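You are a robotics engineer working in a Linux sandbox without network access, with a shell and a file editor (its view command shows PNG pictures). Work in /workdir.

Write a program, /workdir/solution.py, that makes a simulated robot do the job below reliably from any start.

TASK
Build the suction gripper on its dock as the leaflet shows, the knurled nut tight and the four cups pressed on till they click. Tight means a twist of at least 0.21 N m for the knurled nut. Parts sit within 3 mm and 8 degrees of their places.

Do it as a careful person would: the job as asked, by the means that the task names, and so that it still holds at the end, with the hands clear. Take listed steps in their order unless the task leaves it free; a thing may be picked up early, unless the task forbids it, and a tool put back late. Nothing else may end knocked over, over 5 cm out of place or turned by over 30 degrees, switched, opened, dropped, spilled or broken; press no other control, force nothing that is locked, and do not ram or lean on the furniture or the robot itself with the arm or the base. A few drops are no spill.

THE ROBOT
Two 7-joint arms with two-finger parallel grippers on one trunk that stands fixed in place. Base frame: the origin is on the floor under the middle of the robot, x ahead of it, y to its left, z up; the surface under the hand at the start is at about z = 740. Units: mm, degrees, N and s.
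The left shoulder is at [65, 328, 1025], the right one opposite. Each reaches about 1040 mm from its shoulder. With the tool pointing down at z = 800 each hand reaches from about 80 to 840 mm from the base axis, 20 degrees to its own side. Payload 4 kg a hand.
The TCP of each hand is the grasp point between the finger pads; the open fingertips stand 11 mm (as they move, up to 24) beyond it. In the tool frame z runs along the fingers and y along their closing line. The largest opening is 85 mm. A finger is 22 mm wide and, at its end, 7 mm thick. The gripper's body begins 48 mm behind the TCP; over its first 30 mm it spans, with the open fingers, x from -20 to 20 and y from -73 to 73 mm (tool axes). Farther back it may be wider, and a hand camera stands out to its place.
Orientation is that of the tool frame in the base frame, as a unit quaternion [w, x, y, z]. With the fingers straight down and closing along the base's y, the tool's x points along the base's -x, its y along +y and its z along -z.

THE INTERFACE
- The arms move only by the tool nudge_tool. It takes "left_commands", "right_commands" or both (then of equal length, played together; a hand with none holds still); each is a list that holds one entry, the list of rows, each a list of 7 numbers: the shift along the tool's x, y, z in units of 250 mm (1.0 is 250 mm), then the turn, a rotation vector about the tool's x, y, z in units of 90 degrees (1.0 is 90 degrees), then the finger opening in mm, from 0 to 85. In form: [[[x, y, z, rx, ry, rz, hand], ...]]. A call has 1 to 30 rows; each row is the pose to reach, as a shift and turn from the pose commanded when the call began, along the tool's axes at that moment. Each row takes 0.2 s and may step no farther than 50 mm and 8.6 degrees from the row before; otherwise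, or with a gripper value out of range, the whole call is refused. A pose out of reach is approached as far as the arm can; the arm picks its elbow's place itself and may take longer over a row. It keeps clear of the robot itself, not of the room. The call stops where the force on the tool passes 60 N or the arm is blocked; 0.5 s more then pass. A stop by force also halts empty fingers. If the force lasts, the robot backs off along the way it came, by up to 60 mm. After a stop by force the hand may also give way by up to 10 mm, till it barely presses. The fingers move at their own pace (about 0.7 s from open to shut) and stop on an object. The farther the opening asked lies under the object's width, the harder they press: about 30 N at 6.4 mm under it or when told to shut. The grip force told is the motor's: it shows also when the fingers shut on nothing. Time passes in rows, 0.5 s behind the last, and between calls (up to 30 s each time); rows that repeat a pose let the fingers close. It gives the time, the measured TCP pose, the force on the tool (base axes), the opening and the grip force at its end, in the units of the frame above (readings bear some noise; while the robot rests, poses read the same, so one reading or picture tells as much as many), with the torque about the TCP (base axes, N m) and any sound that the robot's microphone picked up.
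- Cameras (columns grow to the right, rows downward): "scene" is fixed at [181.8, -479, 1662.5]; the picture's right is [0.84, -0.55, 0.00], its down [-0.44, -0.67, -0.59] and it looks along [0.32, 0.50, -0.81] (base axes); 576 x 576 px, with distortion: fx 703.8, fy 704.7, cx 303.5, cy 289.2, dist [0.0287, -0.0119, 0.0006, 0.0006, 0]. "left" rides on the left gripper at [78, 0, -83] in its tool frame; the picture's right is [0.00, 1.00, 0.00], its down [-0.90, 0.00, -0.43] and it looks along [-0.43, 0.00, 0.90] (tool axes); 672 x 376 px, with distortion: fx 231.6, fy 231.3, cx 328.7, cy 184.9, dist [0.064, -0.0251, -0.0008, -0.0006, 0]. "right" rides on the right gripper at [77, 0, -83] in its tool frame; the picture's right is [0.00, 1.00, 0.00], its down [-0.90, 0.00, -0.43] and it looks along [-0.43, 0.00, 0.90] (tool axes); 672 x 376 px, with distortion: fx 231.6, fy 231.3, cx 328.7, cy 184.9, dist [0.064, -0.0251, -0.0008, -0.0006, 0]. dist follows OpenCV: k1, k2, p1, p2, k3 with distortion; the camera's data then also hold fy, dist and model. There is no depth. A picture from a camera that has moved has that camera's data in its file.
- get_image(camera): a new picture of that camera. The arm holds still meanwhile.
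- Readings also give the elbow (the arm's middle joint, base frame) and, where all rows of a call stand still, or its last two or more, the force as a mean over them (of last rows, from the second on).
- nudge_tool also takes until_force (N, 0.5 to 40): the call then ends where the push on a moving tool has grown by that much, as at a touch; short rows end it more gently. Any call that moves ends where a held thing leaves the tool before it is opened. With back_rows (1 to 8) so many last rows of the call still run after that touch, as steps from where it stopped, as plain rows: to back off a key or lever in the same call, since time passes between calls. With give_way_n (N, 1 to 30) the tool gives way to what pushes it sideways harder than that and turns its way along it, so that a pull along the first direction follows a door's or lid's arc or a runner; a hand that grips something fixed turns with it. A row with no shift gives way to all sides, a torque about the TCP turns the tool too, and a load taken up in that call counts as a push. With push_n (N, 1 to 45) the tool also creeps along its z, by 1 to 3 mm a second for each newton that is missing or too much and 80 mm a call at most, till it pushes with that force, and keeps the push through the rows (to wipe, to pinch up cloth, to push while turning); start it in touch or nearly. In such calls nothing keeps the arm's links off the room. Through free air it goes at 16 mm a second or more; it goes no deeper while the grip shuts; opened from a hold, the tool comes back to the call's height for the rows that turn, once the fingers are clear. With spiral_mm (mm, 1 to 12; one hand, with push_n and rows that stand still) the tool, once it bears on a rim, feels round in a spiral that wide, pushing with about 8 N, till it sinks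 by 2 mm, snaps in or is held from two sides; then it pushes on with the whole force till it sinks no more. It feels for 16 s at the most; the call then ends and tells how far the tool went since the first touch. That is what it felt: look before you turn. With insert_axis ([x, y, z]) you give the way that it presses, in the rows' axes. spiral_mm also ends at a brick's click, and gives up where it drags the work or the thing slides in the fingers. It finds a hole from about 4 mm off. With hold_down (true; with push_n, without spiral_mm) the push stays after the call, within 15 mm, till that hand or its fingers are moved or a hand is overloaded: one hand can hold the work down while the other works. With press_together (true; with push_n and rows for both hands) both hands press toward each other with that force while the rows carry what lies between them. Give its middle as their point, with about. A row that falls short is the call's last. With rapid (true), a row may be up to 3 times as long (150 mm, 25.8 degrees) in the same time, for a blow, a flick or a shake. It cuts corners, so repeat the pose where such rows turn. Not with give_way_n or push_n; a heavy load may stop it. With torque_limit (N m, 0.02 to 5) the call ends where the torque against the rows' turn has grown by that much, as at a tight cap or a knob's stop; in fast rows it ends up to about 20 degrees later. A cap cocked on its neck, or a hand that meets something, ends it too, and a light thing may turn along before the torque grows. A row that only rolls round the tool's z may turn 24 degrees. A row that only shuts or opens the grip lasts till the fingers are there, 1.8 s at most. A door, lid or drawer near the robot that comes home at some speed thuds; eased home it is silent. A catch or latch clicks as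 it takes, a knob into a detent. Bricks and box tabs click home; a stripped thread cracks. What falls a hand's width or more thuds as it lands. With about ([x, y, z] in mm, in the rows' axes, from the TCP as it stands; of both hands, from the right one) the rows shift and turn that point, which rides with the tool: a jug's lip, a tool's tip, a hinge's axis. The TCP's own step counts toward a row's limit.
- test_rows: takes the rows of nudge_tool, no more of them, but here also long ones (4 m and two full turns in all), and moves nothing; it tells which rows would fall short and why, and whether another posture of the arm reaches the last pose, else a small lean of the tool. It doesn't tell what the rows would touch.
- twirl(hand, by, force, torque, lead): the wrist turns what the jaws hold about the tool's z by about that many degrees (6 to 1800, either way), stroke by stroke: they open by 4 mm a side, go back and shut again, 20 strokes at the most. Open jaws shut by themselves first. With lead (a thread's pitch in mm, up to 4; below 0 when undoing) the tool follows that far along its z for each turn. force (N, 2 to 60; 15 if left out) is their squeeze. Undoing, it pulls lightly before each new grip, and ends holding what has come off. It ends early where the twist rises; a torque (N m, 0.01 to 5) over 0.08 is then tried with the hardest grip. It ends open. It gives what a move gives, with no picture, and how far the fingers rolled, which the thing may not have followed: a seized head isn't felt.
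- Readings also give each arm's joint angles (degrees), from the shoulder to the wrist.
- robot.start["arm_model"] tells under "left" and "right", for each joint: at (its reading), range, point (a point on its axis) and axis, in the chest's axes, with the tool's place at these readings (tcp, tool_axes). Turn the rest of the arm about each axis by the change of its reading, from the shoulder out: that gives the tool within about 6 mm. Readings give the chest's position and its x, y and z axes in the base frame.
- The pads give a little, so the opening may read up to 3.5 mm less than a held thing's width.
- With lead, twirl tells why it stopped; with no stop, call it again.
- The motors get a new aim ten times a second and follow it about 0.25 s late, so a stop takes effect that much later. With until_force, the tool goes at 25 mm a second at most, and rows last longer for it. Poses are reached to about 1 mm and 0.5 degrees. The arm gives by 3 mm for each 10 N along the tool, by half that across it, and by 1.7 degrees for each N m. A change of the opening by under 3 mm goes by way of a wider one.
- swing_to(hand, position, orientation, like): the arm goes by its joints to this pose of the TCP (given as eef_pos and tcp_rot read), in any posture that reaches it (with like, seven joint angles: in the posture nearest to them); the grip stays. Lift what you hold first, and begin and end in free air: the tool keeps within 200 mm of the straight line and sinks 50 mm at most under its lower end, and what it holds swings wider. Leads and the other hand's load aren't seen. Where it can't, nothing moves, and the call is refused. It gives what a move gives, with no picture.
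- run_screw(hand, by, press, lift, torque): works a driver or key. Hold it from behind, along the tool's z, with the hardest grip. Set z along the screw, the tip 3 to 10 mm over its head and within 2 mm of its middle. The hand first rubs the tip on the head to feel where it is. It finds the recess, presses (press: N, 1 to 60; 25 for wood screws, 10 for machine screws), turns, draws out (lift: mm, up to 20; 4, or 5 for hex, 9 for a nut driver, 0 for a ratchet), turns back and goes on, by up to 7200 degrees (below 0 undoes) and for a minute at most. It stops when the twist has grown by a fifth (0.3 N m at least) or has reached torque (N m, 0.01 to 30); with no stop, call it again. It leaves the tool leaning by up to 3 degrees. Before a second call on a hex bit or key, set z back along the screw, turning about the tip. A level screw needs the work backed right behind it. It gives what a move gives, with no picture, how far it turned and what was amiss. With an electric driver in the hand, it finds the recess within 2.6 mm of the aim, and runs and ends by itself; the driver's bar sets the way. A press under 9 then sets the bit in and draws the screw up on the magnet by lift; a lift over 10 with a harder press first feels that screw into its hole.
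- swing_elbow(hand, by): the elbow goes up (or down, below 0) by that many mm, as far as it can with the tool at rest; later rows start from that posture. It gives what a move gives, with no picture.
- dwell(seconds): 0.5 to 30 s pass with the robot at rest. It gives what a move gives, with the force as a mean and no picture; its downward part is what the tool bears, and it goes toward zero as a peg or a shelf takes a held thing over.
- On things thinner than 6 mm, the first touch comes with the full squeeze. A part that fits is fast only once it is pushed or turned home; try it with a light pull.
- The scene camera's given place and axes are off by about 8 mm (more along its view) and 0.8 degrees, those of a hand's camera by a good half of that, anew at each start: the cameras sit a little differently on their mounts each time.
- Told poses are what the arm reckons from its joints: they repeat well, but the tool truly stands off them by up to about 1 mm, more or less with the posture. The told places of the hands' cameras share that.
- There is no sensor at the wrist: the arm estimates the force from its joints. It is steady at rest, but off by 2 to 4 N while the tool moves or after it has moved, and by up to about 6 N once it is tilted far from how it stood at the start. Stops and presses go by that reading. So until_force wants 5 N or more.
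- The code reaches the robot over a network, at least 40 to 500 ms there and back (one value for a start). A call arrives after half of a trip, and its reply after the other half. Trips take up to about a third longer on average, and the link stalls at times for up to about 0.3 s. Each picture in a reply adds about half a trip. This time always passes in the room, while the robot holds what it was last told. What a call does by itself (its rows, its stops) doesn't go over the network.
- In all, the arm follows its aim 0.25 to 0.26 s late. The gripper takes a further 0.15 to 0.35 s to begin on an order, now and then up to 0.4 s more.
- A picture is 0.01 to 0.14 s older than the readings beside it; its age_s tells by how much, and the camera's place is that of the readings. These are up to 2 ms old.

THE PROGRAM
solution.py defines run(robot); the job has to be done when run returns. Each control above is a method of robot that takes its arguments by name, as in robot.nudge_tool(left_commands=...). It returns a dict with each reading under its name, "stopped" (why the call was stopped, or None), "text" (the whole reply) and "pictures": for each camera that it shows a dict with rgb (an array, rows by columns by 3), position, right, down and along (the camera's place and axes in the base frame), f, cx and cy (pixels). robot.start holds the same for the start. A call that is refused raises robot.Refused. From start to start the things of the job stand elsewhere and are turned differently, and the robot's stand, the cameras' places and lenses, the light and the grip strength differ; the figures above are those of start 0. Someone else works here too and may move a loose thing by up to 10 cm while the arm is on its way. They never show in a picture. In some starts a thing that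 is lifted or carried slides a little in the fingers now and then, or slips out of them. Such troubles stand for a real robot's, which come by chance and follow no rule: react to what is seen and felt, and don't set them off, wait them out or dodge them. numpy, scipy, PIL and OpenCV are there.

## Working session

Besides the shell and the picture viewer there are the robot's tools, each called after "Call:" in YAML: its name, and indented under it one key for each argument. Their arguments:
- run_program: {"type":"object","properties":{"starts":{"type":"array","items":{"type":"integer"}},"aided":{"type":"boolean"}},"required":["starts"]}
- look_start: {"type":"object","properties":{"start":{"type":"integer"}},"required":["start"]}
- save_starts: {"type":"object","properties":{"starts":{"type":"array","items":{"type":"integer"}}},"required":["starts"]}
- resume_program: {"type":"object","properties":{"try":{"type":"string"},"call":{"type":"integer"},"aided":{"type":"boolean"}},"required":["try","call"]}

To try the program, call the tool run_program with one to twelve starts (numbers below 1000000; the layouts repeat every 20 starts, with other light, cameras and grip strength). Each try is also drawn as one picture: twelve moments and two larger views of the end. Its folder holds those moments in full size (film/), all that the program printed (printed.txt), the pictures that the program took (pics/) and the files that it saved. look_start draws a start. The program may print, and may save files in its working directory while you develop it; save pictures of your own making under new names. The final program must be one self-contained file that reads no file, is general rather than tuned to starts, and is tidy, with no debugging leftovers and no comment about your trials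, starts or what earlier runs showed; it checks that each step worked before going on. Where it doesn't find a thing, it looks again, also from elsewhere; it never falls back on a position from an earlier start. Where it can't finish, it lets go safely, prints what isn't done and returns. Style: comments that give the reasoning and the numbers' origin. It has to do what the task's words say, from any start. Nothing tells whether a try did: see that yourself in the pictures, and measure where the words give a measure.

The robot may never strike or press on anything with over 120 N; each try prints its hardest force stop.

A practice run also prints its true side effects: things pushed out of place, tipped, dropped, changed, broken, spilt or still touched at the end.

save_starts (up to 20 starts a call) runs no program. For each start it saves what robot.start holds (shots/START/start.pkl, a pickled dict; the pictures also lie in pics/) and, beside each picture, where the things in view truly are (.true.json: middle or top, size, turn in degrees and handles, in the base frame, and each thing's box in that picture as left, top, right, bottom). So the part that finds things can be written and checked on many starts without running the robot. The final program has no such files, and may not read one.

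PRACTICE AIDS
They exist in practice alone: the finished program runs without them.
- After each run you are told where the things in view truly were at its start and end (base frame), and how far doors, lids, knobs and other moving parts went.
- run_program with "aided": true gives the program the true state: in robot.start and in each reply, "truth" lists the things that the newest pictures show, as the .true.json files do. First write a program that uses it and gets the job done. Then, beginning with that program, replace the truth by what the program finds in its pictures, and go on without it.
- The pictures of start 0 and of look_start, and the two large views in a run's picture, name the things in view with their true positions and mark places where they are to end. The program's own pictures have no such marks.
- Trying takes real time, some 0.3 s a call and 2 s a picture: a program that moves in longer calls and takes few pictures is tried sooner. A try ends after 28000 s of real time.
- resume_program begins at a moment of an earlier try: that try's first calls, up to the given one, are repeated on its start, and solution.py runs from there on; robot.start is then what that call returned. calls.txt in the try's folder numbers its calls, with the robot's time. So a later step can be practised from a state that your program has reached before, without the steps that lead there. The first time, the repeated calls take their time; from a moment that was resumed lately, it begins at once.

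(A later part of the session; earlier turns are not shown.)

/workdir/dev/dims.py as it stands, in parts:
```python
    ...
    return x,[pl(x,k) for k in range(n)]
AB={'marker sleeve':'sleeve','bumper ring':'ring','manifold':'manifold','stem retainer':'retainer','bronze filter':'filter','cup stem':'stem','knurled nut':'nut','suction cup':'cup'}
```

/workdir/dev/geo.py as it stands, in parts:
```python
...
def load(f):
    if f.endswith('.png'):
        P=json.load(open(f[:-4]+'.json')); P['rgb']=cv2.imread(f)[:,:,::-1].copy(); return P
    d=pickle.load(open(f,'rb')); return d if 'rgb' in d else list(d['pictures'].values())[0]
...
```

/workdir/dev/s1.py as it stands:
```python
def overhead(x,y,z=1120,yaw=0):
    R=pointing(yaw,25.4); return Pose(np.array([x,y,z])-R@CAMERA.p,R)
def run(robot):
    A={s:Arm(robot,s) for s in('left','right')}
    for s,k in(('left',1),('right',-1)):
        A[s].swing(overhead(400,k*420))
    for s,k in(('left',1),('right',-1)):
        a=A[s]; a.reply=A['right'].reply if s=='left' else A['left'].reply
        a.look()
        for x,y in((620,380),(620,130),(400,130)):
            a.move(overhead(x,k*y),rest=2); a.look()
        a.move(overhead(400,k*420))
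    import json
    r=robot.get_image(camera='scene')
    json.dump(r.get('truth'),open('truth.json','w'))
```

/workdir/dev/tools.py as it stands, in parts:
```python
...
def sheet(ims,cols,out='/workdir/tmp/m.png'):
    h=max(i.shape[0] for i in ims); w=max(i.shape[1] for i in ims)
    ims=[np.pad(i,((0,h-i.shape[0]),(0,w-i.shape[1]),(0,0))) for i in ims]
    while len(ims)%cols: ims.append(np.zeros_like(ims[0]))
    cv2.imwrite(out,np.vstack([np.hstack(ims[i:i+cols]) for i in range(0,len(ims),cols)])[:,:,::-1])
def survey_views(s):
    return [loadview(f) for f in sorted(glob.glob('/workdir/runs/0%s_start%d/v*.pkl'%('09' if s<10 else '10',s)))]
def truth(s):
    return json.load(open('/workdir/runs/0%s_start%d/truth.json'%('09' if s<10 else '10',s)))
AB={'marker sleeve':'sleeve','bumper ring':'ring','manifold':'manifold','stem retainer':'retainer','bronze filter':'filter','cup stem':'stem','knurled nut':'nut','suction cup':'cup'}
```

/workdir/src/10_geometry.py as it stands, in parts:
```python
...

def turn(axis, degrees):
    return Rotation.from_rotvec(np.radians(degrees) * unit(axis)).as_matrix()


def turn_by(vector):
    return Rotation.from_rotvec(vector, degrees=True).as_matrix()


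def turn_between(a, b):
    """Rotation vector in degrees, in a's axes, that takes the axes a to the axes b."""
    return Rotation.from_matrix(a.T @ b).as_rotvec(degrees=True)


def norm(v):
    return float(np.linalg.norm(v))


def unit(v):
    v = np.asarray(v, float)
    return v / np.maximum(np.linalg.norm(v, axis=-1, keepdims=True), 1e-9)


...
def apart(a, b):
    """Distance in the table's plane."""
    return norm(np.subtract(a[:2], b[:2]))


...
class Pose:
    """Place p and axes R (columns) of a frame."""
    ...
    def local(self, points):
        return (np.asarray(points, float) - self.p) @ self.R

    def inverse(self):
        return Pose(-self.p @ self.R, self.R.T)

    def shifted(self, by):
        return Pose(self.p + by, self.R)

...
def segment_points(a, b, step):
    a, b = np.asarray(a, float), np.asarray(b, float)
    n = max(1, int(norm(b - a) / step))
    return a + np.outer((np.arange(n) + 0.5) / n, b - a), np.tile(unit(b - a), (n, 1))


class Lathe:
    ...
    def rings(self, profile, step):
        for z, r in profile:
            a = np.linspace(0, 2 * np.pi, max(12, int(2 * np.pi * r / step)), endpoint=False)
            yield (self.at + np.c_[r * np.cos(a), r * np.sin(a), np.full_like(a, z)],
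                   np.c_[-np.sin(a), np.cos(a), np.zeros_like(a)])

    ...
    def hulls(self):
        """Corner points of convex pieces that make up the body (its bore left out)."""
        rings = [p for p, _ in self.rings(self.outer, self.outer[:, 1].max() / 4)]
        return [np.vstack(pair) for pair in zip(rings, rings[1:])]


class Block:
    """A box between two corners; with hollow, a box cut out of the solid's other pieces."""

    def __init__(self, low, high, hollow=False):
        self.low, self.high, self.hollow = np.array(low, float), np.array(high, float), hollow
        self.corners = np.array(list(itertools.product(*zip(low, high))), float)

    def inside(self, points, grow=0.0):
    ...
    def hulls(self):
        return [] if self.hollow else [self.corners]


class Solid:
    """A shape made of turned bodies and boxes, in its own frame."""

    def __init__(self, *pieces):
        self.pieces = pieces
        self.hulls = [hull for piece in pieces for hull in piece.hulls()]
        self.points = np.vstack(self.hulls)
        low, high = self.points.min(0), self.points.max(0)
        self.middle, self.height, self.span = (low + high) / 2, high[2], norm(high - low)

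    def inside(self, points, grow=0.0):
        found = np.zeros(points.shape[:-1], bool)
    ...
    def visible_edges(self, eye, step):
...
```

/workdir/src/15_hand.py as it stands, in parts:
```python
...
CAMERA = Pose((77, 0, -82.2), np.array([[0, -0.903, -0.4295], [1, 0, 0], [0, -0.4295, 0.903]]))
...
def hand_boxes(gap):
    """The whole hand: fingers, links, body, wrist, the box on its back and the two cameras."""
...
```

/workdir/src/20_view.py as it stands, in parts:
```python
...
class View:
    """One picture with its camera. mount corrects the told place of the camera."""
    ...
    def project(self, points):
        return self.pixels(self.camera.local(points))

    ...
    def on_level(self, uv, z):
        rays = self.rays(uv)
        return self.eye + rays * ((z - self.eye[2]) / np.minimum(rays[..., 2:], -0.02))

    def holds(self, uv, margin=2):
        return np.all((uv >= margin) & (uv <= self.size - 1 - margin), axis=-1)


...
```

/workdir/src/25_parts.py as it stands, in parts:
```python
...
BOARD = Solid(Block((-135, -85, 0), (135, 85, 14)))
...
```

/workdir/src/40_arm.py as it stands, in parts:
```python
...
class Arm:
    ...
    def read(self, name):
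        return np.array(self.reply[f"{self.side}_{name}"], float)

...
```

View /workdir/tmp/m.png

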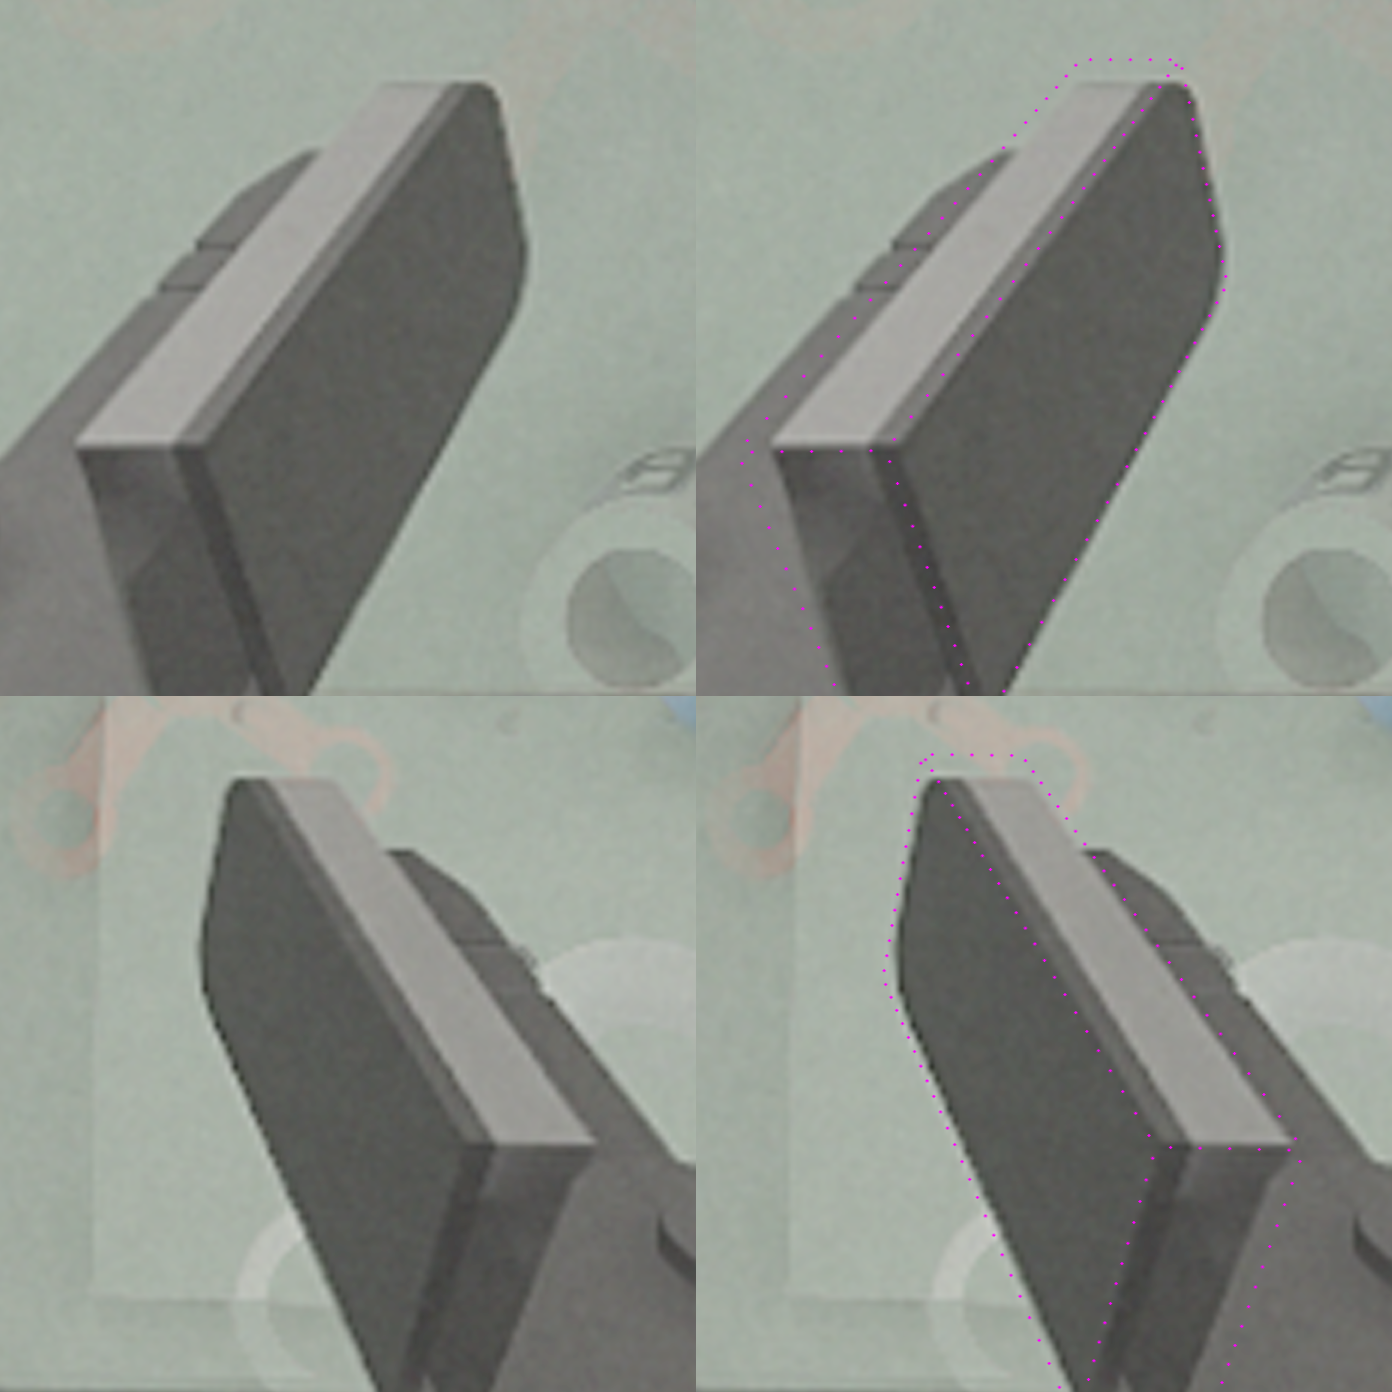

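```bash
cd /workdir && cat > /tmp/c.py <<'E'
exec(open('/workdir/dev/tools.py').read())
for s in range(0,20,2):
    d=pickle.load(open(f'shots/{s}/start.pkl','rb')); o=[]
    for side in('left','right'):
        w,x,y,z=d[side+'_tcp_rot']; T=Pose(d[side+'_eef_pos'],Rotation.from_quat([x,y,z,w]).as_matrix())
        v=View(d['pictures'][side]); C=T.inverse()*v.told
        o+=[C.p,turn_between(CAMERA.R,C.R),np.r_[v.focal,v.centre]]
    print(s,*o)
print(v.dist, d['pictures']['left'].keys())
E
python3 /tmp/c.py; grep -n "BOARD\|board" -r dev/*.py | head
```

```text
0 [ 78.76   0.39 -82.04] [-0.06 -0.01  0.12] [231.6 231.3 328.7 184.9] [ 77.     1.15 -82.4 ] [ 0.   -0.11  0.08] [231.6 231.3 328.7 184.9]
2 [ 77.4   0.7 -82.6] [-0.02  0.01 -0.02] [231.6 231.3 328.7 184.9] [ 76.6   0.7 -82.4] [ 0.   -0.04  0.01] [231.6 231.3 328.7 184.9]
4 [ 77.6   0.3 -82.6] [-0.05  0.07  0.02] [231.6 231.3 328.7 184.9] [ 77.4   0.7 -82.4] [-0.09  0.1   0.09] [231.6 231.3 328.7 184.9]
6 [ 76.1    0.55 -82.5 ] [-0.06 -0.01  0.07] [231.6 231.3 328.7 184.9] [ 76.24  -0.1  -82.25] [-0.07  0.05  0.07] [231.6 231.3 328.7 184.9]
8 [ 77.27   0.75 -82.15] [-0.12  0.05 -0.06] [231.6 231.3 328.7 184.9] [ 76.6   0.8 -82.3] [-0.09  0.05 -0.06] [231.6 231.3 328.7 184.9]
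10 [ 76.5    1.06 -82.3 ] [-0.02 -0.06 -0.09] [231.6 231.3 328.7 184.9] [ 75.8   0.5 -82.3] [ 0.01  0.02 -0.1 ] [231.6 231.3 328.7 184.9]
12 [ 77.1  -1.2 -82. ] [0.05 0.06 0.06] [231.6 231.3 328.7 184.9] [ 77.5   -0.84 -82.1 ] [0.06 0.05 0.04] [231.6 231.3 328.7 184.9]
14 [ 76.56   1.32 -82.24] [ 0.08 -0.14 -0.1 ] [231.6 231.3 328.7 184.9] [ 76.2   0.4 -82.1] [ 0.08 -0.04 -0.08] [231.6 231.3 328.7 184.9]
16 [ 77.26   0.89 -82.25] [-0.08  0.07  0.03] [231.6 231.3 328.7 184.9] [ 76.3    0.95 -82.4 ] [-0.09  0.05  0.01] [231.6 231.3 328.7 184.9]
18 [ 74.5    0.85 -78.4 ] [-0.07 -0.03  0.05] [231.6 231.3 328.7 184.9] [ 75.7    0.21 -81.5 ] [-0.12 -0.01  0.01] [231.6 231.3 328.7 184.9]
[ 0.06 -0.03 -0.   -0.    0.  ] dict_keys(['position', 'right', 'down', 'along', 'f', 'cx', 'cy', 'fy', 'dist', 'model', 'age_s', 'rgb'])
```

```bash
cd /workdir && cat > /tmp/c.py <<'E'
exec(open('/workdir/dev/tools.py').read())
exec(open('/workdir/dev/s1.py').read())
for s in (0,6,12,18):
    for v,(x,y) in zip(survey_views(s),[(400,420),(620,380),(620,130),(400,130)]*2):
        P=overhead(x,y*(1 if v.side=='left' else -1)); print(s,v.side,v.hand.p-P.p,turn_between(P.R,v.hand.R))
for s in range(20):
    d=pickle.load(open(f'shots/{s}/start.pkl','rb')); o=[]
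    for side in('left','right'):
        w,x,y,z=d[side+'_tcp_rot']; T=Pose(d[side+'_eef_pos'],Rotation.from_quat([x,y,z,w]).as_matrix())
        v=View(d['pictures'][side]); o+=[(v.told*CAMERA.inverse()).p-T.p]
    print(s,*o,d['chest position'])
E
python3 /tmp/c.py
```

```text
0 left [-1.14  0.49 -0.02] [-0.14 -0.13  0.07]
0 left [0.22 0.16 0.4 ] [-0.16 -0.15  0.06]
0 left [ 0.75  0.14 -1.24] [0.13 0.08 0.11]
0 left [ 0.5  -0.7  -0.03] [0.12 0.05 0.1 ]
0 right [-1.11  0.54  0.01] [-0.11 -0.01 -0.15]
0 right [-0.07  0.11 -0.  ] [ 0.07 -0.15  0.45]
0 right [-1.26 -0.22 -0.2 ] [-0.3   0.02 -0.22]
0 right [-0.18 -0.99  0.08] [0.07 0.22 0.  ]
6 left [0.33 0.33 0.23] [-0.05 -0.04  0.3 ]
6 left [-0.15  1.4  -0.08] [ 0.08 -0.03 -0.16]
6 left [0.42 0.24 0.9 ] [ 0.12  0.01 -0.17]
6 left [ 0.25  0.06 -0.71] [ 0.12  0.03 -0.16]
6 right [0.38 0.09 0.48] [ 0.09  0.04 -0.1 ]
6 right [-0.22 -0.17 -1.22] [ 0.11  0.04 -0.09]
6 right [ 0.92 -0.54  0.33] [-0.15 -0.04  0.43]
6 right [ 0.74 -0.68  0.16] [ 0.18 -0.09  0.05]
12 left [-1.17 -0.95  0.16] [ 0.1  -0.25  0.16]
12 left [0.78 0.12 0.88] [-0.14  0.04  0.01]
12 left [0.15 0.2  0.56] [ 0.05  0.08 -0.06]
12 left [ 0.28  0.05 -1.05] [ 0.08  0.09 -0.05]
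12 right [-1.86 -0.    0.02] [ 0.09 -0.19 -0.1 ]
12 right [ 0.62 -0.58  1.07] [-0.2 -0.1  0.3]
12 right [-1.3  -0.28 -0.63] [ 0.02 -0.11 -0.09]
12 right [-0.25 -0.44 -0.87] [ 0.12  0.13 -0.09]
18 left [-0.55  0.57 -4.54] [ 0.16 -0.08 -0.05]
18 left [ 0.51 -0.43  0.61] [-0.08  0.   -0.16]
18 left [-1.43  0.05 -0.25] [-0.26 -0.07  0.24]
18 left [ 1.12 -0.03 -0.4 ] [0.39 0.01 0.01]
18 right [ 0.29  0.24 -0.63] [ 0.01 -0.11 -0.13]
18 right [ 0.05 -0.55  0.09] [ 0.02 -0.13 -0.14]
18 right [0.57 0.13 0.26] [-0.07  0.25 -0.06]
18 right [0.38 0.74 0.35] [ 0.02 -0.07  0.52]
0 [-1.68  0.29 -0.07] [-0.    0.9   0.21] [-0.1, -0.2, 1024.7]
1 [-0.63 -0.52  0.47] [-0.71 -0.06  0.49] [-0.1, 0.1, 1024.8]
2 [-0.38  0.72  0.43] [0.39 0.62 0.2 ] [0.0, 0.0, 1024.9]
3 [0.34 0.84 0.15] [ 1.01  0.21 -0.17] [0.1, -0.1, 1024.7]
4 [-0.53  0.41  0.47] [-0.28  0.83  0.32] [0.0, -0.0, 1024.6]
5 [ 1.13 -0.18 -0.07] [ 1.02 -1.06  0.12] [0.2, 0.1, 1024.9]
6 [0.98 0.5  0.39] [ 0.86 -0.05  0.15] [-0.1, 0.1, 1024.8]
7 [ 0.86 -0.03  0.36] [ 0.08 -0.91  0.09] [0.1, -0.0, 1024.9]
8 [-0.09  0.87  0.12] [0.52 0.92 0.22] [0.1, -0.1, 1024.8]
9 [-0.29 -0.31  0.54] [-0.37  0.18  0.34] [0.1, 0.0, 1024.7]
10 [0.53 1.01 0.14] [1.18 0.61 0.09] [-0.1, 0.1, 1024.7]
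11 [ 0.88 -0.42  0.39] [ 0.5  -1.25 -0.  ] [0.1, -0.0, 1024.8]
12 [-0.17 -1.13 -0.26] [-0.6  -0.77 -0.18] [-0.1, -0.2, 1024.7]
13 [-0.14  1.05  0.26] [0.75 1.07 0.35] [-0.1, 0.0, 1024.7]
14 [ 0.31  1.12 -0.06] [ 0.67  0.37 -0.21] [-0.1, -0.1, 1024.8]
15 [1.   0.07 0.31] [ 0.72 -0.31 -0.07] [0.1, -0.1, 1024.7]
16 [-0.16  0.99  0.15] [0.83 1.05 0.33] [-0.0, 0.0, 1024.7]
17 [-0.29 -0.57  0.22] [-0.47 -0.08  0.42] [0.1, 0.1, 1024.8]
18 [ 2.59  0.77 -3.7 ] [ 1.46  0.18 -0.54] [-0.1, -0.0, 1024.7]
19 [-0.3  -1.25  0.1 ] [-1.13 -0.56 -0.02] [0.2, -0.1, 1024.7]
```

```bash
cd /workdir && cat > /tmp/c.py <<'E'
exec(open('/workdir/dev/tools.py').read())
for s in (0,5,17,18,19):
    d=pickle.load(open(f'shots/{s}/start.pkl','rb'))
    for side in('left','right'):
        m=d['arm_model'][side]; v=View(d['pictures'][side])
        print(s,side,np.array(d[side+'_eef_pos']),np.array(m['tcp'])+d['chest position'],(v.told*CAMERA.inverse()).p, norm(np.array(m['tcp'])-m['point'][5]))
d=pickle.load(open(f'shots/18/start.pkl','rb')); print(d['text'][:1500])
E
python3 /tmp/c.py
```

```text
0 left [ 351.   297.9 1162.1] [ 350.9  297.6 1162.1] [ 349.32  298.19 1162.03] 309.4020200321905
0 right [ 370.8  -61.7 1151.6] [ 370.9  -62.  1151.5] [ 370.8   -60.8  1151.81] 309.50008077543373
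5 left [ 429.4  164.1 1109.8] [ 429.6  164.1 1109.7] [ 430.53  163.92 1109.73] 309.50006462034867
5 right [ 428.7 -165.8 1115.3] [ 428.9 -165.8 1115.4] [ 429.72 -166.86 1115.42] 309.50029079146276
17 left [ 370.1   71.4 1146.4] [ 370.2   71.5 1146.4] [ 369.81   70.83 1146.62] 309.5000161550884
17 right [ 476.  -400.4 1112.4] [ 476.  -400.6 1112.4] [ 475.53 -400.48 1112.82] 309.5045395466761
18 left [ 424.4  176.8 1111.3] [ 424.4  176.7 1111.3] [ 426.99  177.57 1107.6 ] 309.50008077543373
18 right [ 433.3 -154.  1142.8] [ 433.1 -154.1 1142.7] [ 434.76 -153.82 1142.26] 309.5007915983415
19 left [ 422.8  180.9 1089.1] [ 423.   180.4 1088.9] [ 422.5   179.65 1089.2 ] 309.50234247901903
19 right [ 423.9 -179.1 1144.8] [ 423.8 -179.3 1144.6] [ 422.77 -179.66 1144.78] 309.50008077543373
t: 0.0
left_eef_pos: [424.4, 176.8, 1111.3]
left_tcp_rot: [0.0, -0.001, 1.0, 0.0]
left_force: [0.0, 0.0, 0.0]
left_moment: [0.0, 0.0, 0.0]
left_finger_gap: 85.1
left_finger_force: 0.0
left_joint angles: [-3.3, 13.9, -34.3, 81.0, 7.8, 87.4, 149.4]
left_elbow: [156.9, 342.0, 1433.9]
right_eef_pos: [433.3, -154.0, 1142.8]
right_tcp_rot: [0.0, 0.001, 1.0, 0.001]
right_force: [0.0, 0.0, 0.0]
right_moment: [0.0, 0.0, 0.0]
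right_finger_gap: 85.1
right_finger_force: 0.1
right_joint angles: [1.5, 16.4, -33.8, 72.2, 9.0, 93.9, 146.3]
right_elbow: [175.9, -332.9, 1429.0]
chest position: [-0.1, -0.0, 1024.7]
chest axes: [[1.0, 0.0004, 0.0], [-0.0004, 1.0, 0.0], [0.0, 0.0, 1.0]]
```

```bash
cd /workdir && cat > /tmp/c.py <<'E'
exec(open('/workdir/dev/tools.py').read())
import collections
def lc(rgb):
    l=np.log(rgb+4.); return np.stack([l.mean(-1),l[...,0]-l[...,2],l[...,1]-(l[...,0]+l[...,2])/2],-1)
S=collections.defaultdict(list)
for s in range(20):
    out=[]
    for v in survey_views(s):
        L=lc(v.smooth); uv=np.stack(np.meshgrid(np.arange(0,672,4),np.arange(0,376,4)),-1); g=v.on_level(uv,740)
        ok=(g[...,0]>400)&(g[...,0]<750)&(g[...,1]>-420)&(g[...,1]<600)&~v.hidden[::4,::4]
        T=np.median(L[::4,::4][ok],0); out.append(T)
        for t in truth(s):
            k=AB.get(t['name']); c=np.array(t['centre'],float)
            if k is None or t['tilt']: continue
            c[2]=t['foot_top_z'][1]; c[0]+={'cup':12,'ring':22,'sleeve':21,'manifold':15,'retainer':10,'nut':10}.get(k,0)
            if k=='stem': continue
            u=v.project(c)
            if apart(c,v.eye)<220 and v.holds(u,5) and not ndimage.binary_dilation(v.hidden,iterations=12)[int(u[1]),int(u[0])]: S[k].append(L[int(round(u[1])),int(round(u[0]))]-T)
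    o=np.array(out); 
    if s<8: print(s,o[:,0],o[:,1],o[:,2])
for k,a in S.items(): print(k,len(a),*np.percentile(a,[10,50,90],axis=0).T)
E
python3 /tmp/c.py
```

```text
0 [4.93 4.81 4.85 4.83 4.92 4.92 4.89 4.96] [ 0.01  0.01  0.02  0.02 -0.03 -0.04 -0.05 -0.04] [0.08 0.09 0.1  0.09 0.04 0.05 0.05 0.04]
1 [4.76 4.77 4.73 4.78 4.97 4.95 4.89 4.88] [0.07 0.08 0.08 0.08 0.06 0.06 0.06 0.06] [0.08 0.09 0.09 0.08 0.09 0.1  0.1  0.09]
2 [4.72 4.57 4.56 4.63 4.81 4.9  4.86 4.94] [ 0.    0.    0.01  0.   -0.   -0.   -0.   -0.  ] [0.11 0.12 0.12 0.11 0.1  0.11 0.11 0.1 ]
3 [4.88 4.84 4.87 4.88 4.9  4.81 4.84 4.92] [0.03 0.03 0.03 0.03 0.03 0.03 0.03 0.03] [0.09 0.09 0.1  0.09 0.07 0.08 0.08 0.08]
4 [4.38 4.26 4.26 4.29 4.83 4.73 4.74 4.87] [-0.02 -0.02 -0.02 -0.02 -0.02 -0.02 -0.02 -0.02] [0.11 0.12 0.12 0.11 0.09 0.1  0.11 0.1 ]
5 [4.77 4.64 4.69 4.73 4.84 4.78 4.82 4.91] [0.02 0.02 0.02 0.02 0.04 0.04 0.04 0.04] [0.09 0.1  0.1  0.1  0.06 0.07 0.08 0.08]
6 [4.97 4.97 4.91 4.92 5.07 4.98 5.07 4.91] [-0.06 -0.06 -0.06 -0.06 -0.01 -0.01 -0.02 -0.02] [0.07 0.08 0.09 0.08 0.07 0.07 0.07 0.07]
7 [4.81 4.73 4.73 4.78 4.85 4.83 4.9  4.9 ] [ 0.03  0.04  0.04  0.04 -0.   -0.   -0.01 -0.01] [0.1  0.11 0.11 0.1  0.1  0.11 0.12 0.11]
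sleeve 37 [-0.2   0.16  0.31] [0.   0.02 0.05] [-0.08 -0.07 -0.03]
ring 35 [-0.35 -0.08 -0.01] [0.6  0.78 0.87] [-0.13 -0.12 -0.1 ]
manifold 30 [-0.86 -0.2  -0.05] [-0.05 -0.02 -0.  ] [-0.1  -0.08 -0.06]
nut 34 [-0.09  0.31  0.45] [-0.01  0.01  0.03] [-0.1  -0.08 -0.04]
retainer 36 [-0.46 -0.23 -0.04] [0.36 0.85 1.  ] [-0.45 -0.39 -0.17]
filter 161 [-0.28 -0.16 -0.07] [0.36 0.8  0.92] [0.01 0.08 0.11]
cup 86 [-0.22 -0.14 -0.09] [-0.81 -0.74 -0.65] [-0.05 -0.03 -0.02]
```

```bash
cd /workdir && cat > /tmp/c.py <<'E'
exec(open('/workdir/dev/tools.py').read())
def lc(rgb):
    l=np.log(rgb+4.); return np.stack([l.mean(-1),l[...,0]-l[...,2],l[...,1]-(l[...,0]+l[...,2])/2],-1)
ims=[]
for s,i in ((0,6),(4,2),(5,2),(12,6)):
    v=survey_views(s)[i]; L=lc(cv2.GaussianBlur(v.rgb.astype(np.float32),(0,0),1.2))
    uv=np.stack(np.meshgrid(np.arange(0,672,4),np.arange(0,376,4)),-1); g=v.on_level(uv,740)
    ok=(g[...,0]>400)&(g[...,0]<750)&(g[...,1]>-420)&(g[...,1]<600)&~v.hidden[::4,::4]
    T=np.median(L[::4,::4][ok],0); d=L-T
    g=np.clip(128-d[...,2]*1200,0,255).astype(np.uint8)
    ims+=[v.rgb,np.dstack([g]*3)]
sheet(ims,2)
E
python3 /tmp/c.py
```

```text
(no output)
```

View /workdir/tmp/m.png

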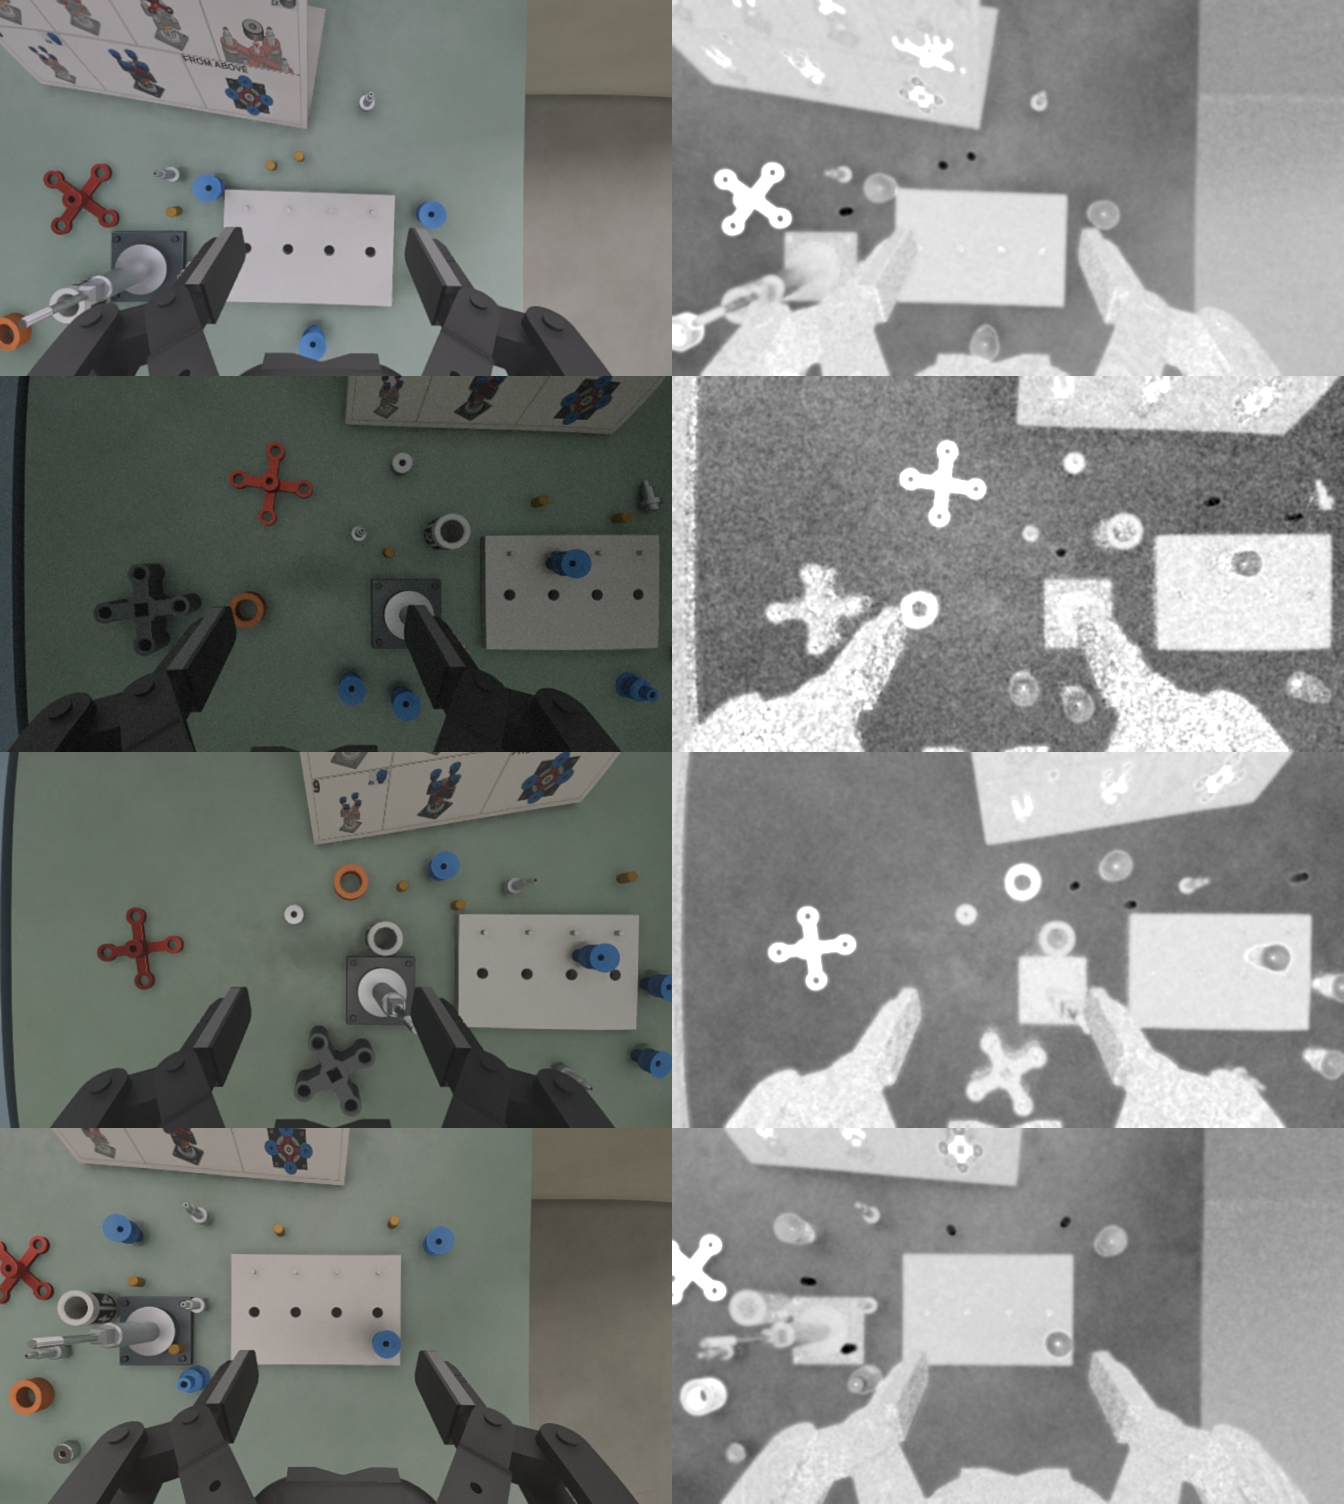

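```bash
cd /workdir && cp -r src src_old && python3 - <<'E'
import re
s=open('src/10_geometry.py').read()
s=s.replace('''def turn(axis, degrees):
    return Rotation.from_rotvec(np.radians(degrees) * unit(axis)).as_matrix()


def turn_by(vector):
    return Rotation.from_rotvec(vector, degrees=True).as_matrix()
''','''def turn_by(vector):
    """The rotation by a vector in degrees."""
    return cv2.Rodrigues(np.radians(np.asarray(vector, float)))[0]


def turn(axis, degrees):
    return turn_by(degrees * axis)
''')
s=s.replace('''        return [np.vstack(pair) for pair in zip(rings, rings[1:])]
''','''        return [np.vstack(pair) for pair in zip(rings, rings[1:])]

    def skin(self, step):
        """Points all over the outside."""
        ends = np.interp(self.outer[[0, -1], 0], *self.bore.T, left=0) if len(self.bore) else (0, 0)
        profile = np.vstack([(self.outer[0, 0], ends[0]), self.outer, (self.outer[-1, 0], ends[1])])
        dense = [np.linspace(a, b, 1 + int(norm(b - a) / step), endpoint=False)
                 for a, b in zip(profile, profile[1:])]
        return np.vstack([points for points, _ in self.rings(np.vstack(dense), step)])
''')
s=s.replace('''        return [] if self.hollow else [self.corners]
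''','''        return [] if self.hollow else [self.corners]

    def skin(self, step):
        lines = [np.linspace(a, b, 2 + int((b - a) / step)) for a, b in zip(self.low, self.high)]
        points = np.stack(np.meshgrid(*lines), -1).reshape(-1, 3)
        return points[np.any((points == self.low) | (points == self.high), 1) & (not self.hollow)]
''')
s=s.replace('''        self.middle, self.height, self.span = (low + high) / 2, high[2], norm(high - low)
''','''        self.middle, self.height, self.span = (low + high) / 2, high[2], norm(high - low)
        self.skin = np.vstack([piece.skin(np.clip(self.span / 45, 3.5, 12)) for piece in pieces])
''')
open('src/10_geometry.py','w').write(s)
E
cat > src/20_view.py <<'E'
# ---------------------------------------------------------------- pictures

EDGE_SLOPE = 10.0  # colour change per pixel that counts as half clear; the grain gives 2 to 5


def told_pose(picture):
    u, _, vt = np.linalg.svd(np.array([picture[k] for k in ("right", "down", "along")], float).T)
    return Pose(picture["position"], u @ vt)


def tints(rgb):
    """Red over blue and green over both, as logarithms, which shadows leave as they are."""
    red, green, blue = np.moveaxis(np.log(cv2.GaussianBlur(np.float32(rgb), (0, 0), 1.0) + 4), -1, 0)
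    return np.dstack([red - blue, green - (red + blue) / 2])


def ramp(value, zero, one):
    return np.clip((value - zero) / (one - zero), 0, 1)


class View:
    """One picture of a hand's camera. camera is its pose in the hand, tint the table's in that camera."""

    def __init__(self, picture, hand, gap, camera, tint):
        self.rgb = np.asarray(picture["rgb"])
        self.size = np.array(self.rgb.shape[1::-1])
        self.focal = np.array([picture["f"], picture.get("fy", picture["f"])], float)
        self.centre = np.array([picture["cx"], picture["cy"]], float)
        self.dist = np.array(picture.get("dist", np.zeros(5)), float)
        self.hand, self.gap = hand, gap
        self.smooth = cv2.GaussianBlur(np.float32(self.rgb), (0, 0), 0.7)
        self.adjust(camera, tint)

    def adjust(self, camera, tint):
        self.camera = self.hand * camera
        boxes = hand_boxes(self.gap)[:10].tolist() + [((-20, -74, -75), (20, 74, -48))]
        self.hidden = grown(self.paint([self.hand(Block(*box).corners) for box in boxes]), 2)
        # Against the green table, (warm, green) is (-0.74, 0) for the cups, (0.85, -0.39) for the
        # retainer, (0.78, -0.12) for the ring, (0.8, 0.08) for the filters, (0, -0.09) for anything grey.
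        warm, green = np.moveaxis(tints(self.rgb) - np.float32(tint), -1, 0)
        hue, warmth = green / np.maximum(warm, 0.1), ramp(warm, 0.2, 0.55)
        plain = ramp(np.abs(warm), 0.25, 0.12)
        self.colours = {"blue": ramp(warm, -0.2, -0.5), "red": warmth * ramp(hue, -0.25, -0.35),
                        "orange": warmth * ramp(hue, -0.35, -0.25) * ramp(hue, -0.03, -0.09),
                        "bronze": warmth * ramp(hue, -0.11, -0.04),
                        "grey": plain * ramp(green, -0.02, -0.065), "green": plain * ramp(green, -0.05, -0.02)}

    @property
    def eye(self):
        return self.camera.p

    def pixels(self, points):
        """Pixels of points that are given in the camera's frame."""
        depth = np.maximum(points[..., 2], 1.0)
        x, y = points[..., 0] / depth, points[..., 1] / depth
        # The lens's formula folds back outside the picture, so it is held at the corners' value.
        r2 = np.minimum(x * x + y * y, 2.8)
        k1, k2, p1, p2, k3 = self.dist
        radial = 1 + r2 * (k1 + r2 * (k2 + r2 * k3))
        return np.stack([x * radial + 2 * p1 * x * y + p2 * (r2 + 2 * x * x),
                         y * radial + 2 * p2 * x * y + p1 * (r2 + 2 * y * y)], -1) * self.focal + self.centre

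    def project(self, points):
        return self.pixels(self.camera.local(points))

    def on_level(self, uv, z):
        """Where the pixels' rays meet the height z."""
        uv = np.asarray(uv, float)
        xy = (uv - self.centre) / self.focal
        for _ in range(6):
            xy = xy + (uv - self.pixels(np.append(xy, np.ones_like(xy[..., :1]), -1) * 100)) / self.focal
        rays = np.append(xy, np.ones_like(xy[..., :1]), -1) @ self.camera.R.T
        return self.eye + rays * ((z - self.eye[2]) / np.minimum(rays[..., 2:], -0.02))

    def holds(self, uv, margin=2):
        return np.all((uv >= margin) & (uv <= self.size - 1 - margin), axis=-1)

    def pixel_size(self, point):
        """Millimetres to a pixel there."""
        return max(self.camera.local(point)[2], 40) / self.focal[0]

    def paint(self, hulls, corner=(0, 0), size=None):
        """Mask of convex pieces, for the picture or for a window of it."""
        mask = np.zeros(tuple((self.size if size is None else size)[::-1]), np.uint8)
        uv = (np.clip(self.project(np.vstack(hulls)) - corner, -9000, 9000) * 16).astype(np.int32)
        for outline in np.split(uv, np.cumsum([len(hull) for hull in hulls])[:-1]):
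            cv2.fillConvexPoly(mask, cv2.convexHull(outline), 1, shift=4)
        return mask > 0


def grown(mask, pixels):
    return cv2.dilate(np.uint8(mask), cv2.getStructuringElement(cv2.MORPH_ELLIPSE, (2 * pixels + 1,) * 2)) > 0


def window(image, corner, size, outside=0):
    return cv2.warpAffine(np.float32(image), np.float32([[1, 0, -corner[0]], [0, 1, -corner[1]]]),
                          (int(size[0]), int(size[1])), flags=cv2.INTER_NEAREST, borderValue=outside)


def sample(image, uv):
    """The image's values at pixels (rows by columns by 2), interpolated."""
    uv = np.clip(uv, -2000, 2000).astype(np.float32)
    return cv2.remap(image, uv[..., 0], uv[..., 1], cv2.INTER_LINEAR, borderMode=cv2.BORDER_REPLICATE)


# ---------------------------------------------------------------- fitting edges


def drawn_edges(view, solid, pose, hidden):
    """Visible edge points of a solid (in its own frame), with their pixels and normals there."""
    step = max(0.8, 1.5 * view.pixel_size(pose(solid.middle)), solid.span / 110)
    points, tangents = solid.visible_edges(pose.local(view.eye), step)
    uv = view.project(pose(points))
    along = view.project(pose(points + 0.2 * tangents)) - uv
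    keep = view.holds(uv, 4) & (view.camera.local(pose(points))[:, 2] > 20)
    keep &= np.linalg.norm(along, axis=1) > 0.03 / step
    column, row = np.round(uv[keep]).astype(int).T
    keep[keep] = ~hidden[row, column]
    return points[keep], uv[keep], unit(along[keep] @ [[0, 1], [-1, 0]])


def nearest_edges(view, uv, normals, reach):
    """For each point the likeliest edge along its normal: how far off in pixels, and how clear."""
    t = np.arange(-np.ceil(reach) - 1, np.ceil(reach) + 1.1, 0.5)
    profile = sample(view.smooth, uv[:, None] + t[:, None] * normals[:, None])
    slope = np.linalg.norm(profile[:, 2:] - profile[:, :-2], axis=2)
    before, here, after = slope[:, :-2], slope[:, 1:-1], slope[:, 2:]
    clear = here ** 2 / (here ** 2 + EDGE_SLOPE ** 2) * ((here >= before) & (here > after))
    best = np.argmax(clear * np.exp(-0.5 * (1.5 * t[2:-2] / reach) ** 2), 1)
    pick = np.arange(len(uv)), best
    bend = np.minimum(before[pick] - 2 * here[pick] + after[pick], -1e-3)
    return t[2:-2][best] + np.clip(0.25 * (before[pick] - after[pick]) / bend, -0.3, 0.3), clear[pick]


def fit_edges(targets, spread, reaches=(3, 2, 1.5, 1), mount=None):
    """Fits the edges of solids to those in the pictures, searching so many pixels round by round.

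    A target is (view, solid, place, hidden): place(x) is the solid's pose, hidden a mask of what covers
    it. mount(x), if given, is the camera's pose in the hand. x starts at 0 and is expected within spread.
    Returns x and the share of the drawn edges that the pictures bear out.
    """
    x, spread = np.zeros(len(spread)), np.asarray(spread, float)

    def camera(view, x):
        return view.hand * mount(x) if mount else view.camera

    def misses(x):
        return np.concatenate([np.sum((view.pixels(camera(view, x).local(place(x)(points))) - goal) * normals, 1)
                               for view, place, points, goal, normals, _ in marks])

    for reach in reaches:
        marks = []
        for view, solid, place, hidden in targets:
            view.camera = camera(view, x)
            points, uv, normals = drawn_edges(view, solid, place(x), hidden)
            if len(points) >= 8:
                off, clear = nearest_edges(view, uv, normals, reach)
                marks.append((view, place, points, uv + off[:, None] * normals, normals, clear))
        if not marks:
            return x, 0.0
        clear, miss = np.concatenate([mark[-1] for mark in marks]), misses(x)
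        slopes = np.stack([misses(x + step) - miss for step in np.diag(spread / 100)], 1) * 100 / spread
        for _ in range(6):
            weight = clear / (1 + (miss / (0.35 * reach)) ** 2)
            step = np.linalg.solve((slopes.T * weight) @ slopes + np.diag(1 / spread ** 2),
                                   (slopes.T * weight) @ miss + x / spread ** 2)
            x, miss = x - step, miss - slopes @ step
    return x, float(np.mean(clear * (np.abs(miss) < 0.8)))
E
cat > dev/tools.py <<'E'
import glob,pickle,json,sys,os,time
SRC=''.join(open(f).read()+'\n\n' for f in sorted(glob.glob('/workdir/src/*.py')))
exec(compile(SRC,'src','exec'))
np.set_printoptions(precision=2,suppress=True,linewidth=200)
def loadpic(f):
    if f.endswith('.png'):
        P=json.load(open(f[:-4]+'.json')); P['rgb']=cv2.imread(f)[:,:,::-1].copy(); return P
    d=pickle.load(open(f,'rb')); d=d if 'rgb' in d else list(d['pictures'].values())[0]
    if d['rgb'].ndim<3: d['rgb']=cv2.imdecode(d['rgb'],1)
    return d
def loadview(f,camera=None,tint=(0,0.1),told=None):
    P=loadpic(f)
    if 'hand' in P: v=View(P,Pose(*P['hand']),P['gap'],camera or Pose(*P['camera']),P['tint'])
    else: v=View(P,told_pose(P)*(told or CAMERA).inverse(),P.get('gap',85),camera or CAMERA,tint)
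    v.name=os.path.basename(f)[:-4]; v.side=P.get('side'); v.P=P; return v
def crop(v,things,centre,half,S=5,dots=True,gam=0.8,label=None,step=None):
    c=np.round(v.project(np.array(centre,float))).astype(int)
    M=np.array([[S,0,-S*(c[0]-half)],[0,S,-S*(c[1]-half)]],float); n=int(2*half*S)
    im=cv2.warpAffine(v.rgb,M,(n,n),flags=cv2.INTER_CUBIC); im=(255*(im/255.)**gam).astype(np.uint8)
    if dots:
        for sol,pose in things:
            p,_=sol.visible_edges(pose.local(v.eye),step or norm(v.eye-pose.p)/v.focal[0]*2.5)
            for u in (v.project(pose(p))-(c-half))*S:
                cv2.circle(im,(int(u[0]*16),int(u[1]*16)),14,(255,0,255),-1,cv2.LINE_AA,4)
    if label: cv2.putText(im,str(label),(3,14),0,0.5,(255,255,0),1)
    return im
def sheet(ims,cols,out='/workdir/tmp/m.png'):
    h=max(i.shape[0] for i in ims); w=max(i.shape[1] for i in ims)
    ims=[np.pad(i,((0,h-i.shape[0]),(0,w-i.shape[1]),(0,0))) for i in ims]
    while len(ims)%cols: ims.append(np.zeros_like(ims[0]))
    cv2.imwrite(out,np.vstack([np.hstack(ims[i:i+cols]) for i in range(0,len(ims),cols)])[:,:,::-1])
def survey_views(s):
    fs=sorted(glob.glob('/workdir/runs/0%s_start%d/v*.pkl'%('09' if s<10 else '10',s)))
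    return [loadview(f,told=CAMERA.shifted((-2.45,0.7,3.85)) if s==18 and i<4 else None) for i,f in enumerate(fs)]
def truth(s):
    return json.load(open('/workdir/runs/0%s_start%d/truth.json'%('09' if s<10 else '10',s)))
AB={'marker sleeve':'sleeve','bumper ring':'ring','manifold':'manifold','stem retainer':'retainer','bronze filter':'filter','cup stem':'stem','knurled nut':'nut','suction cup':'cup'}
E
cat > /tmp/c.py <<'E'
exec(open('/workdir/dev/tools.py').read())
import copy
vs=survey_views(0)[:4]
C=CAMERA*Pose((4.55,6.12,4.45),turn_by((0.09,-0.24,-0.25)))
v=copy.copy(vs[0]); v.smooth=np.max([u.smooth for u in vs],0); v.hand=Pose((0,0,0)); v.camera=C
print(C.p,v.gap)
def meas(a,b,d,name):
    p,t=segment_points(a,b,0.5); uv=v.project(p); n=unit((v.project(p+.2*t)-uv)@[[0,1],[-1,0]])
    off,cl=nearest_edges(v,uv,n,5); k=np.sum((v.project(p+d)-uv)*n,1)
    print(name,(off/k)[::4],cl.mean().round(2))
for s in(-1,1):
    meas((-5,s*43,11),(5,s*43,11),s*Y,'tip y')
    meas((-11,s*43,-25),(-11,s*43,4),s*Y,'far y')
    meas((11,s*45,-26.5),(11,s*49,-26.5),Z,'back z')
    meas((9.5,s*43.5,9.5),(9.5,s*48,9.5),Z,'apex z')
# board
for s in (0,):
    for v in survey_views(0)[2:4]:
        v.adjust(C,(0,.1))
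v=survey_views(0)[3]; v.adjust(C,(0,.1)); v2=survey_views(0)[2]; v2.adjust(C,(0,.1))
B=Pose((518,-102,740),turn(Z,-91))
sheet([crop(u,[(BOARD,B)],(518,-102,754),110,3) for u in(v,v2)],2)
print([t for t in json.load(open('/workdir/shots/0/pics/000_left.true.json'))['things'] if t['name'] not in AB])
for f in glob.glob('/workdir/shots/*/pics/*.true.json'):
    for t in json.load(open(f))['things']:
        if t['name'] not in AB: print(f[15:17],t['name'],t['centre'],t['size'],t['yaw'],t['tilt'],t['foot_top_z'])
E
python3 /tmp/c.py | cut -c1-220 | head -40
```

```text
[ 69.56   4.55 -80.81] 85.1
tip y [-0.95 -0.92 -0.87 -0.96 -0.98] 0.98
far y [-0.69 -0.76 -0.82 -0.77 -0.72 -0.86 -0.76 -0.71 -0.7  -0.72 -0.7  -0.63 -0.61 -0.66 -0.77] 0.98
back z [0.48 0.41] 0.85
apex z [0.73 0.67 0.83] 0.83
tip y [-0.17 -0.03 -0.18 -0.09 -0.05] 0.99
far y [ 0.04  0.11  0.06  0.11  0.01  0.01  0.1   0.08  0.06 -0.03  0.09  0.02  0.05  0.01  0.16] 0.99
back z [0.33 0.36] 0.97
apex z [0.52 0.6  0.75] 0.98
[]
```

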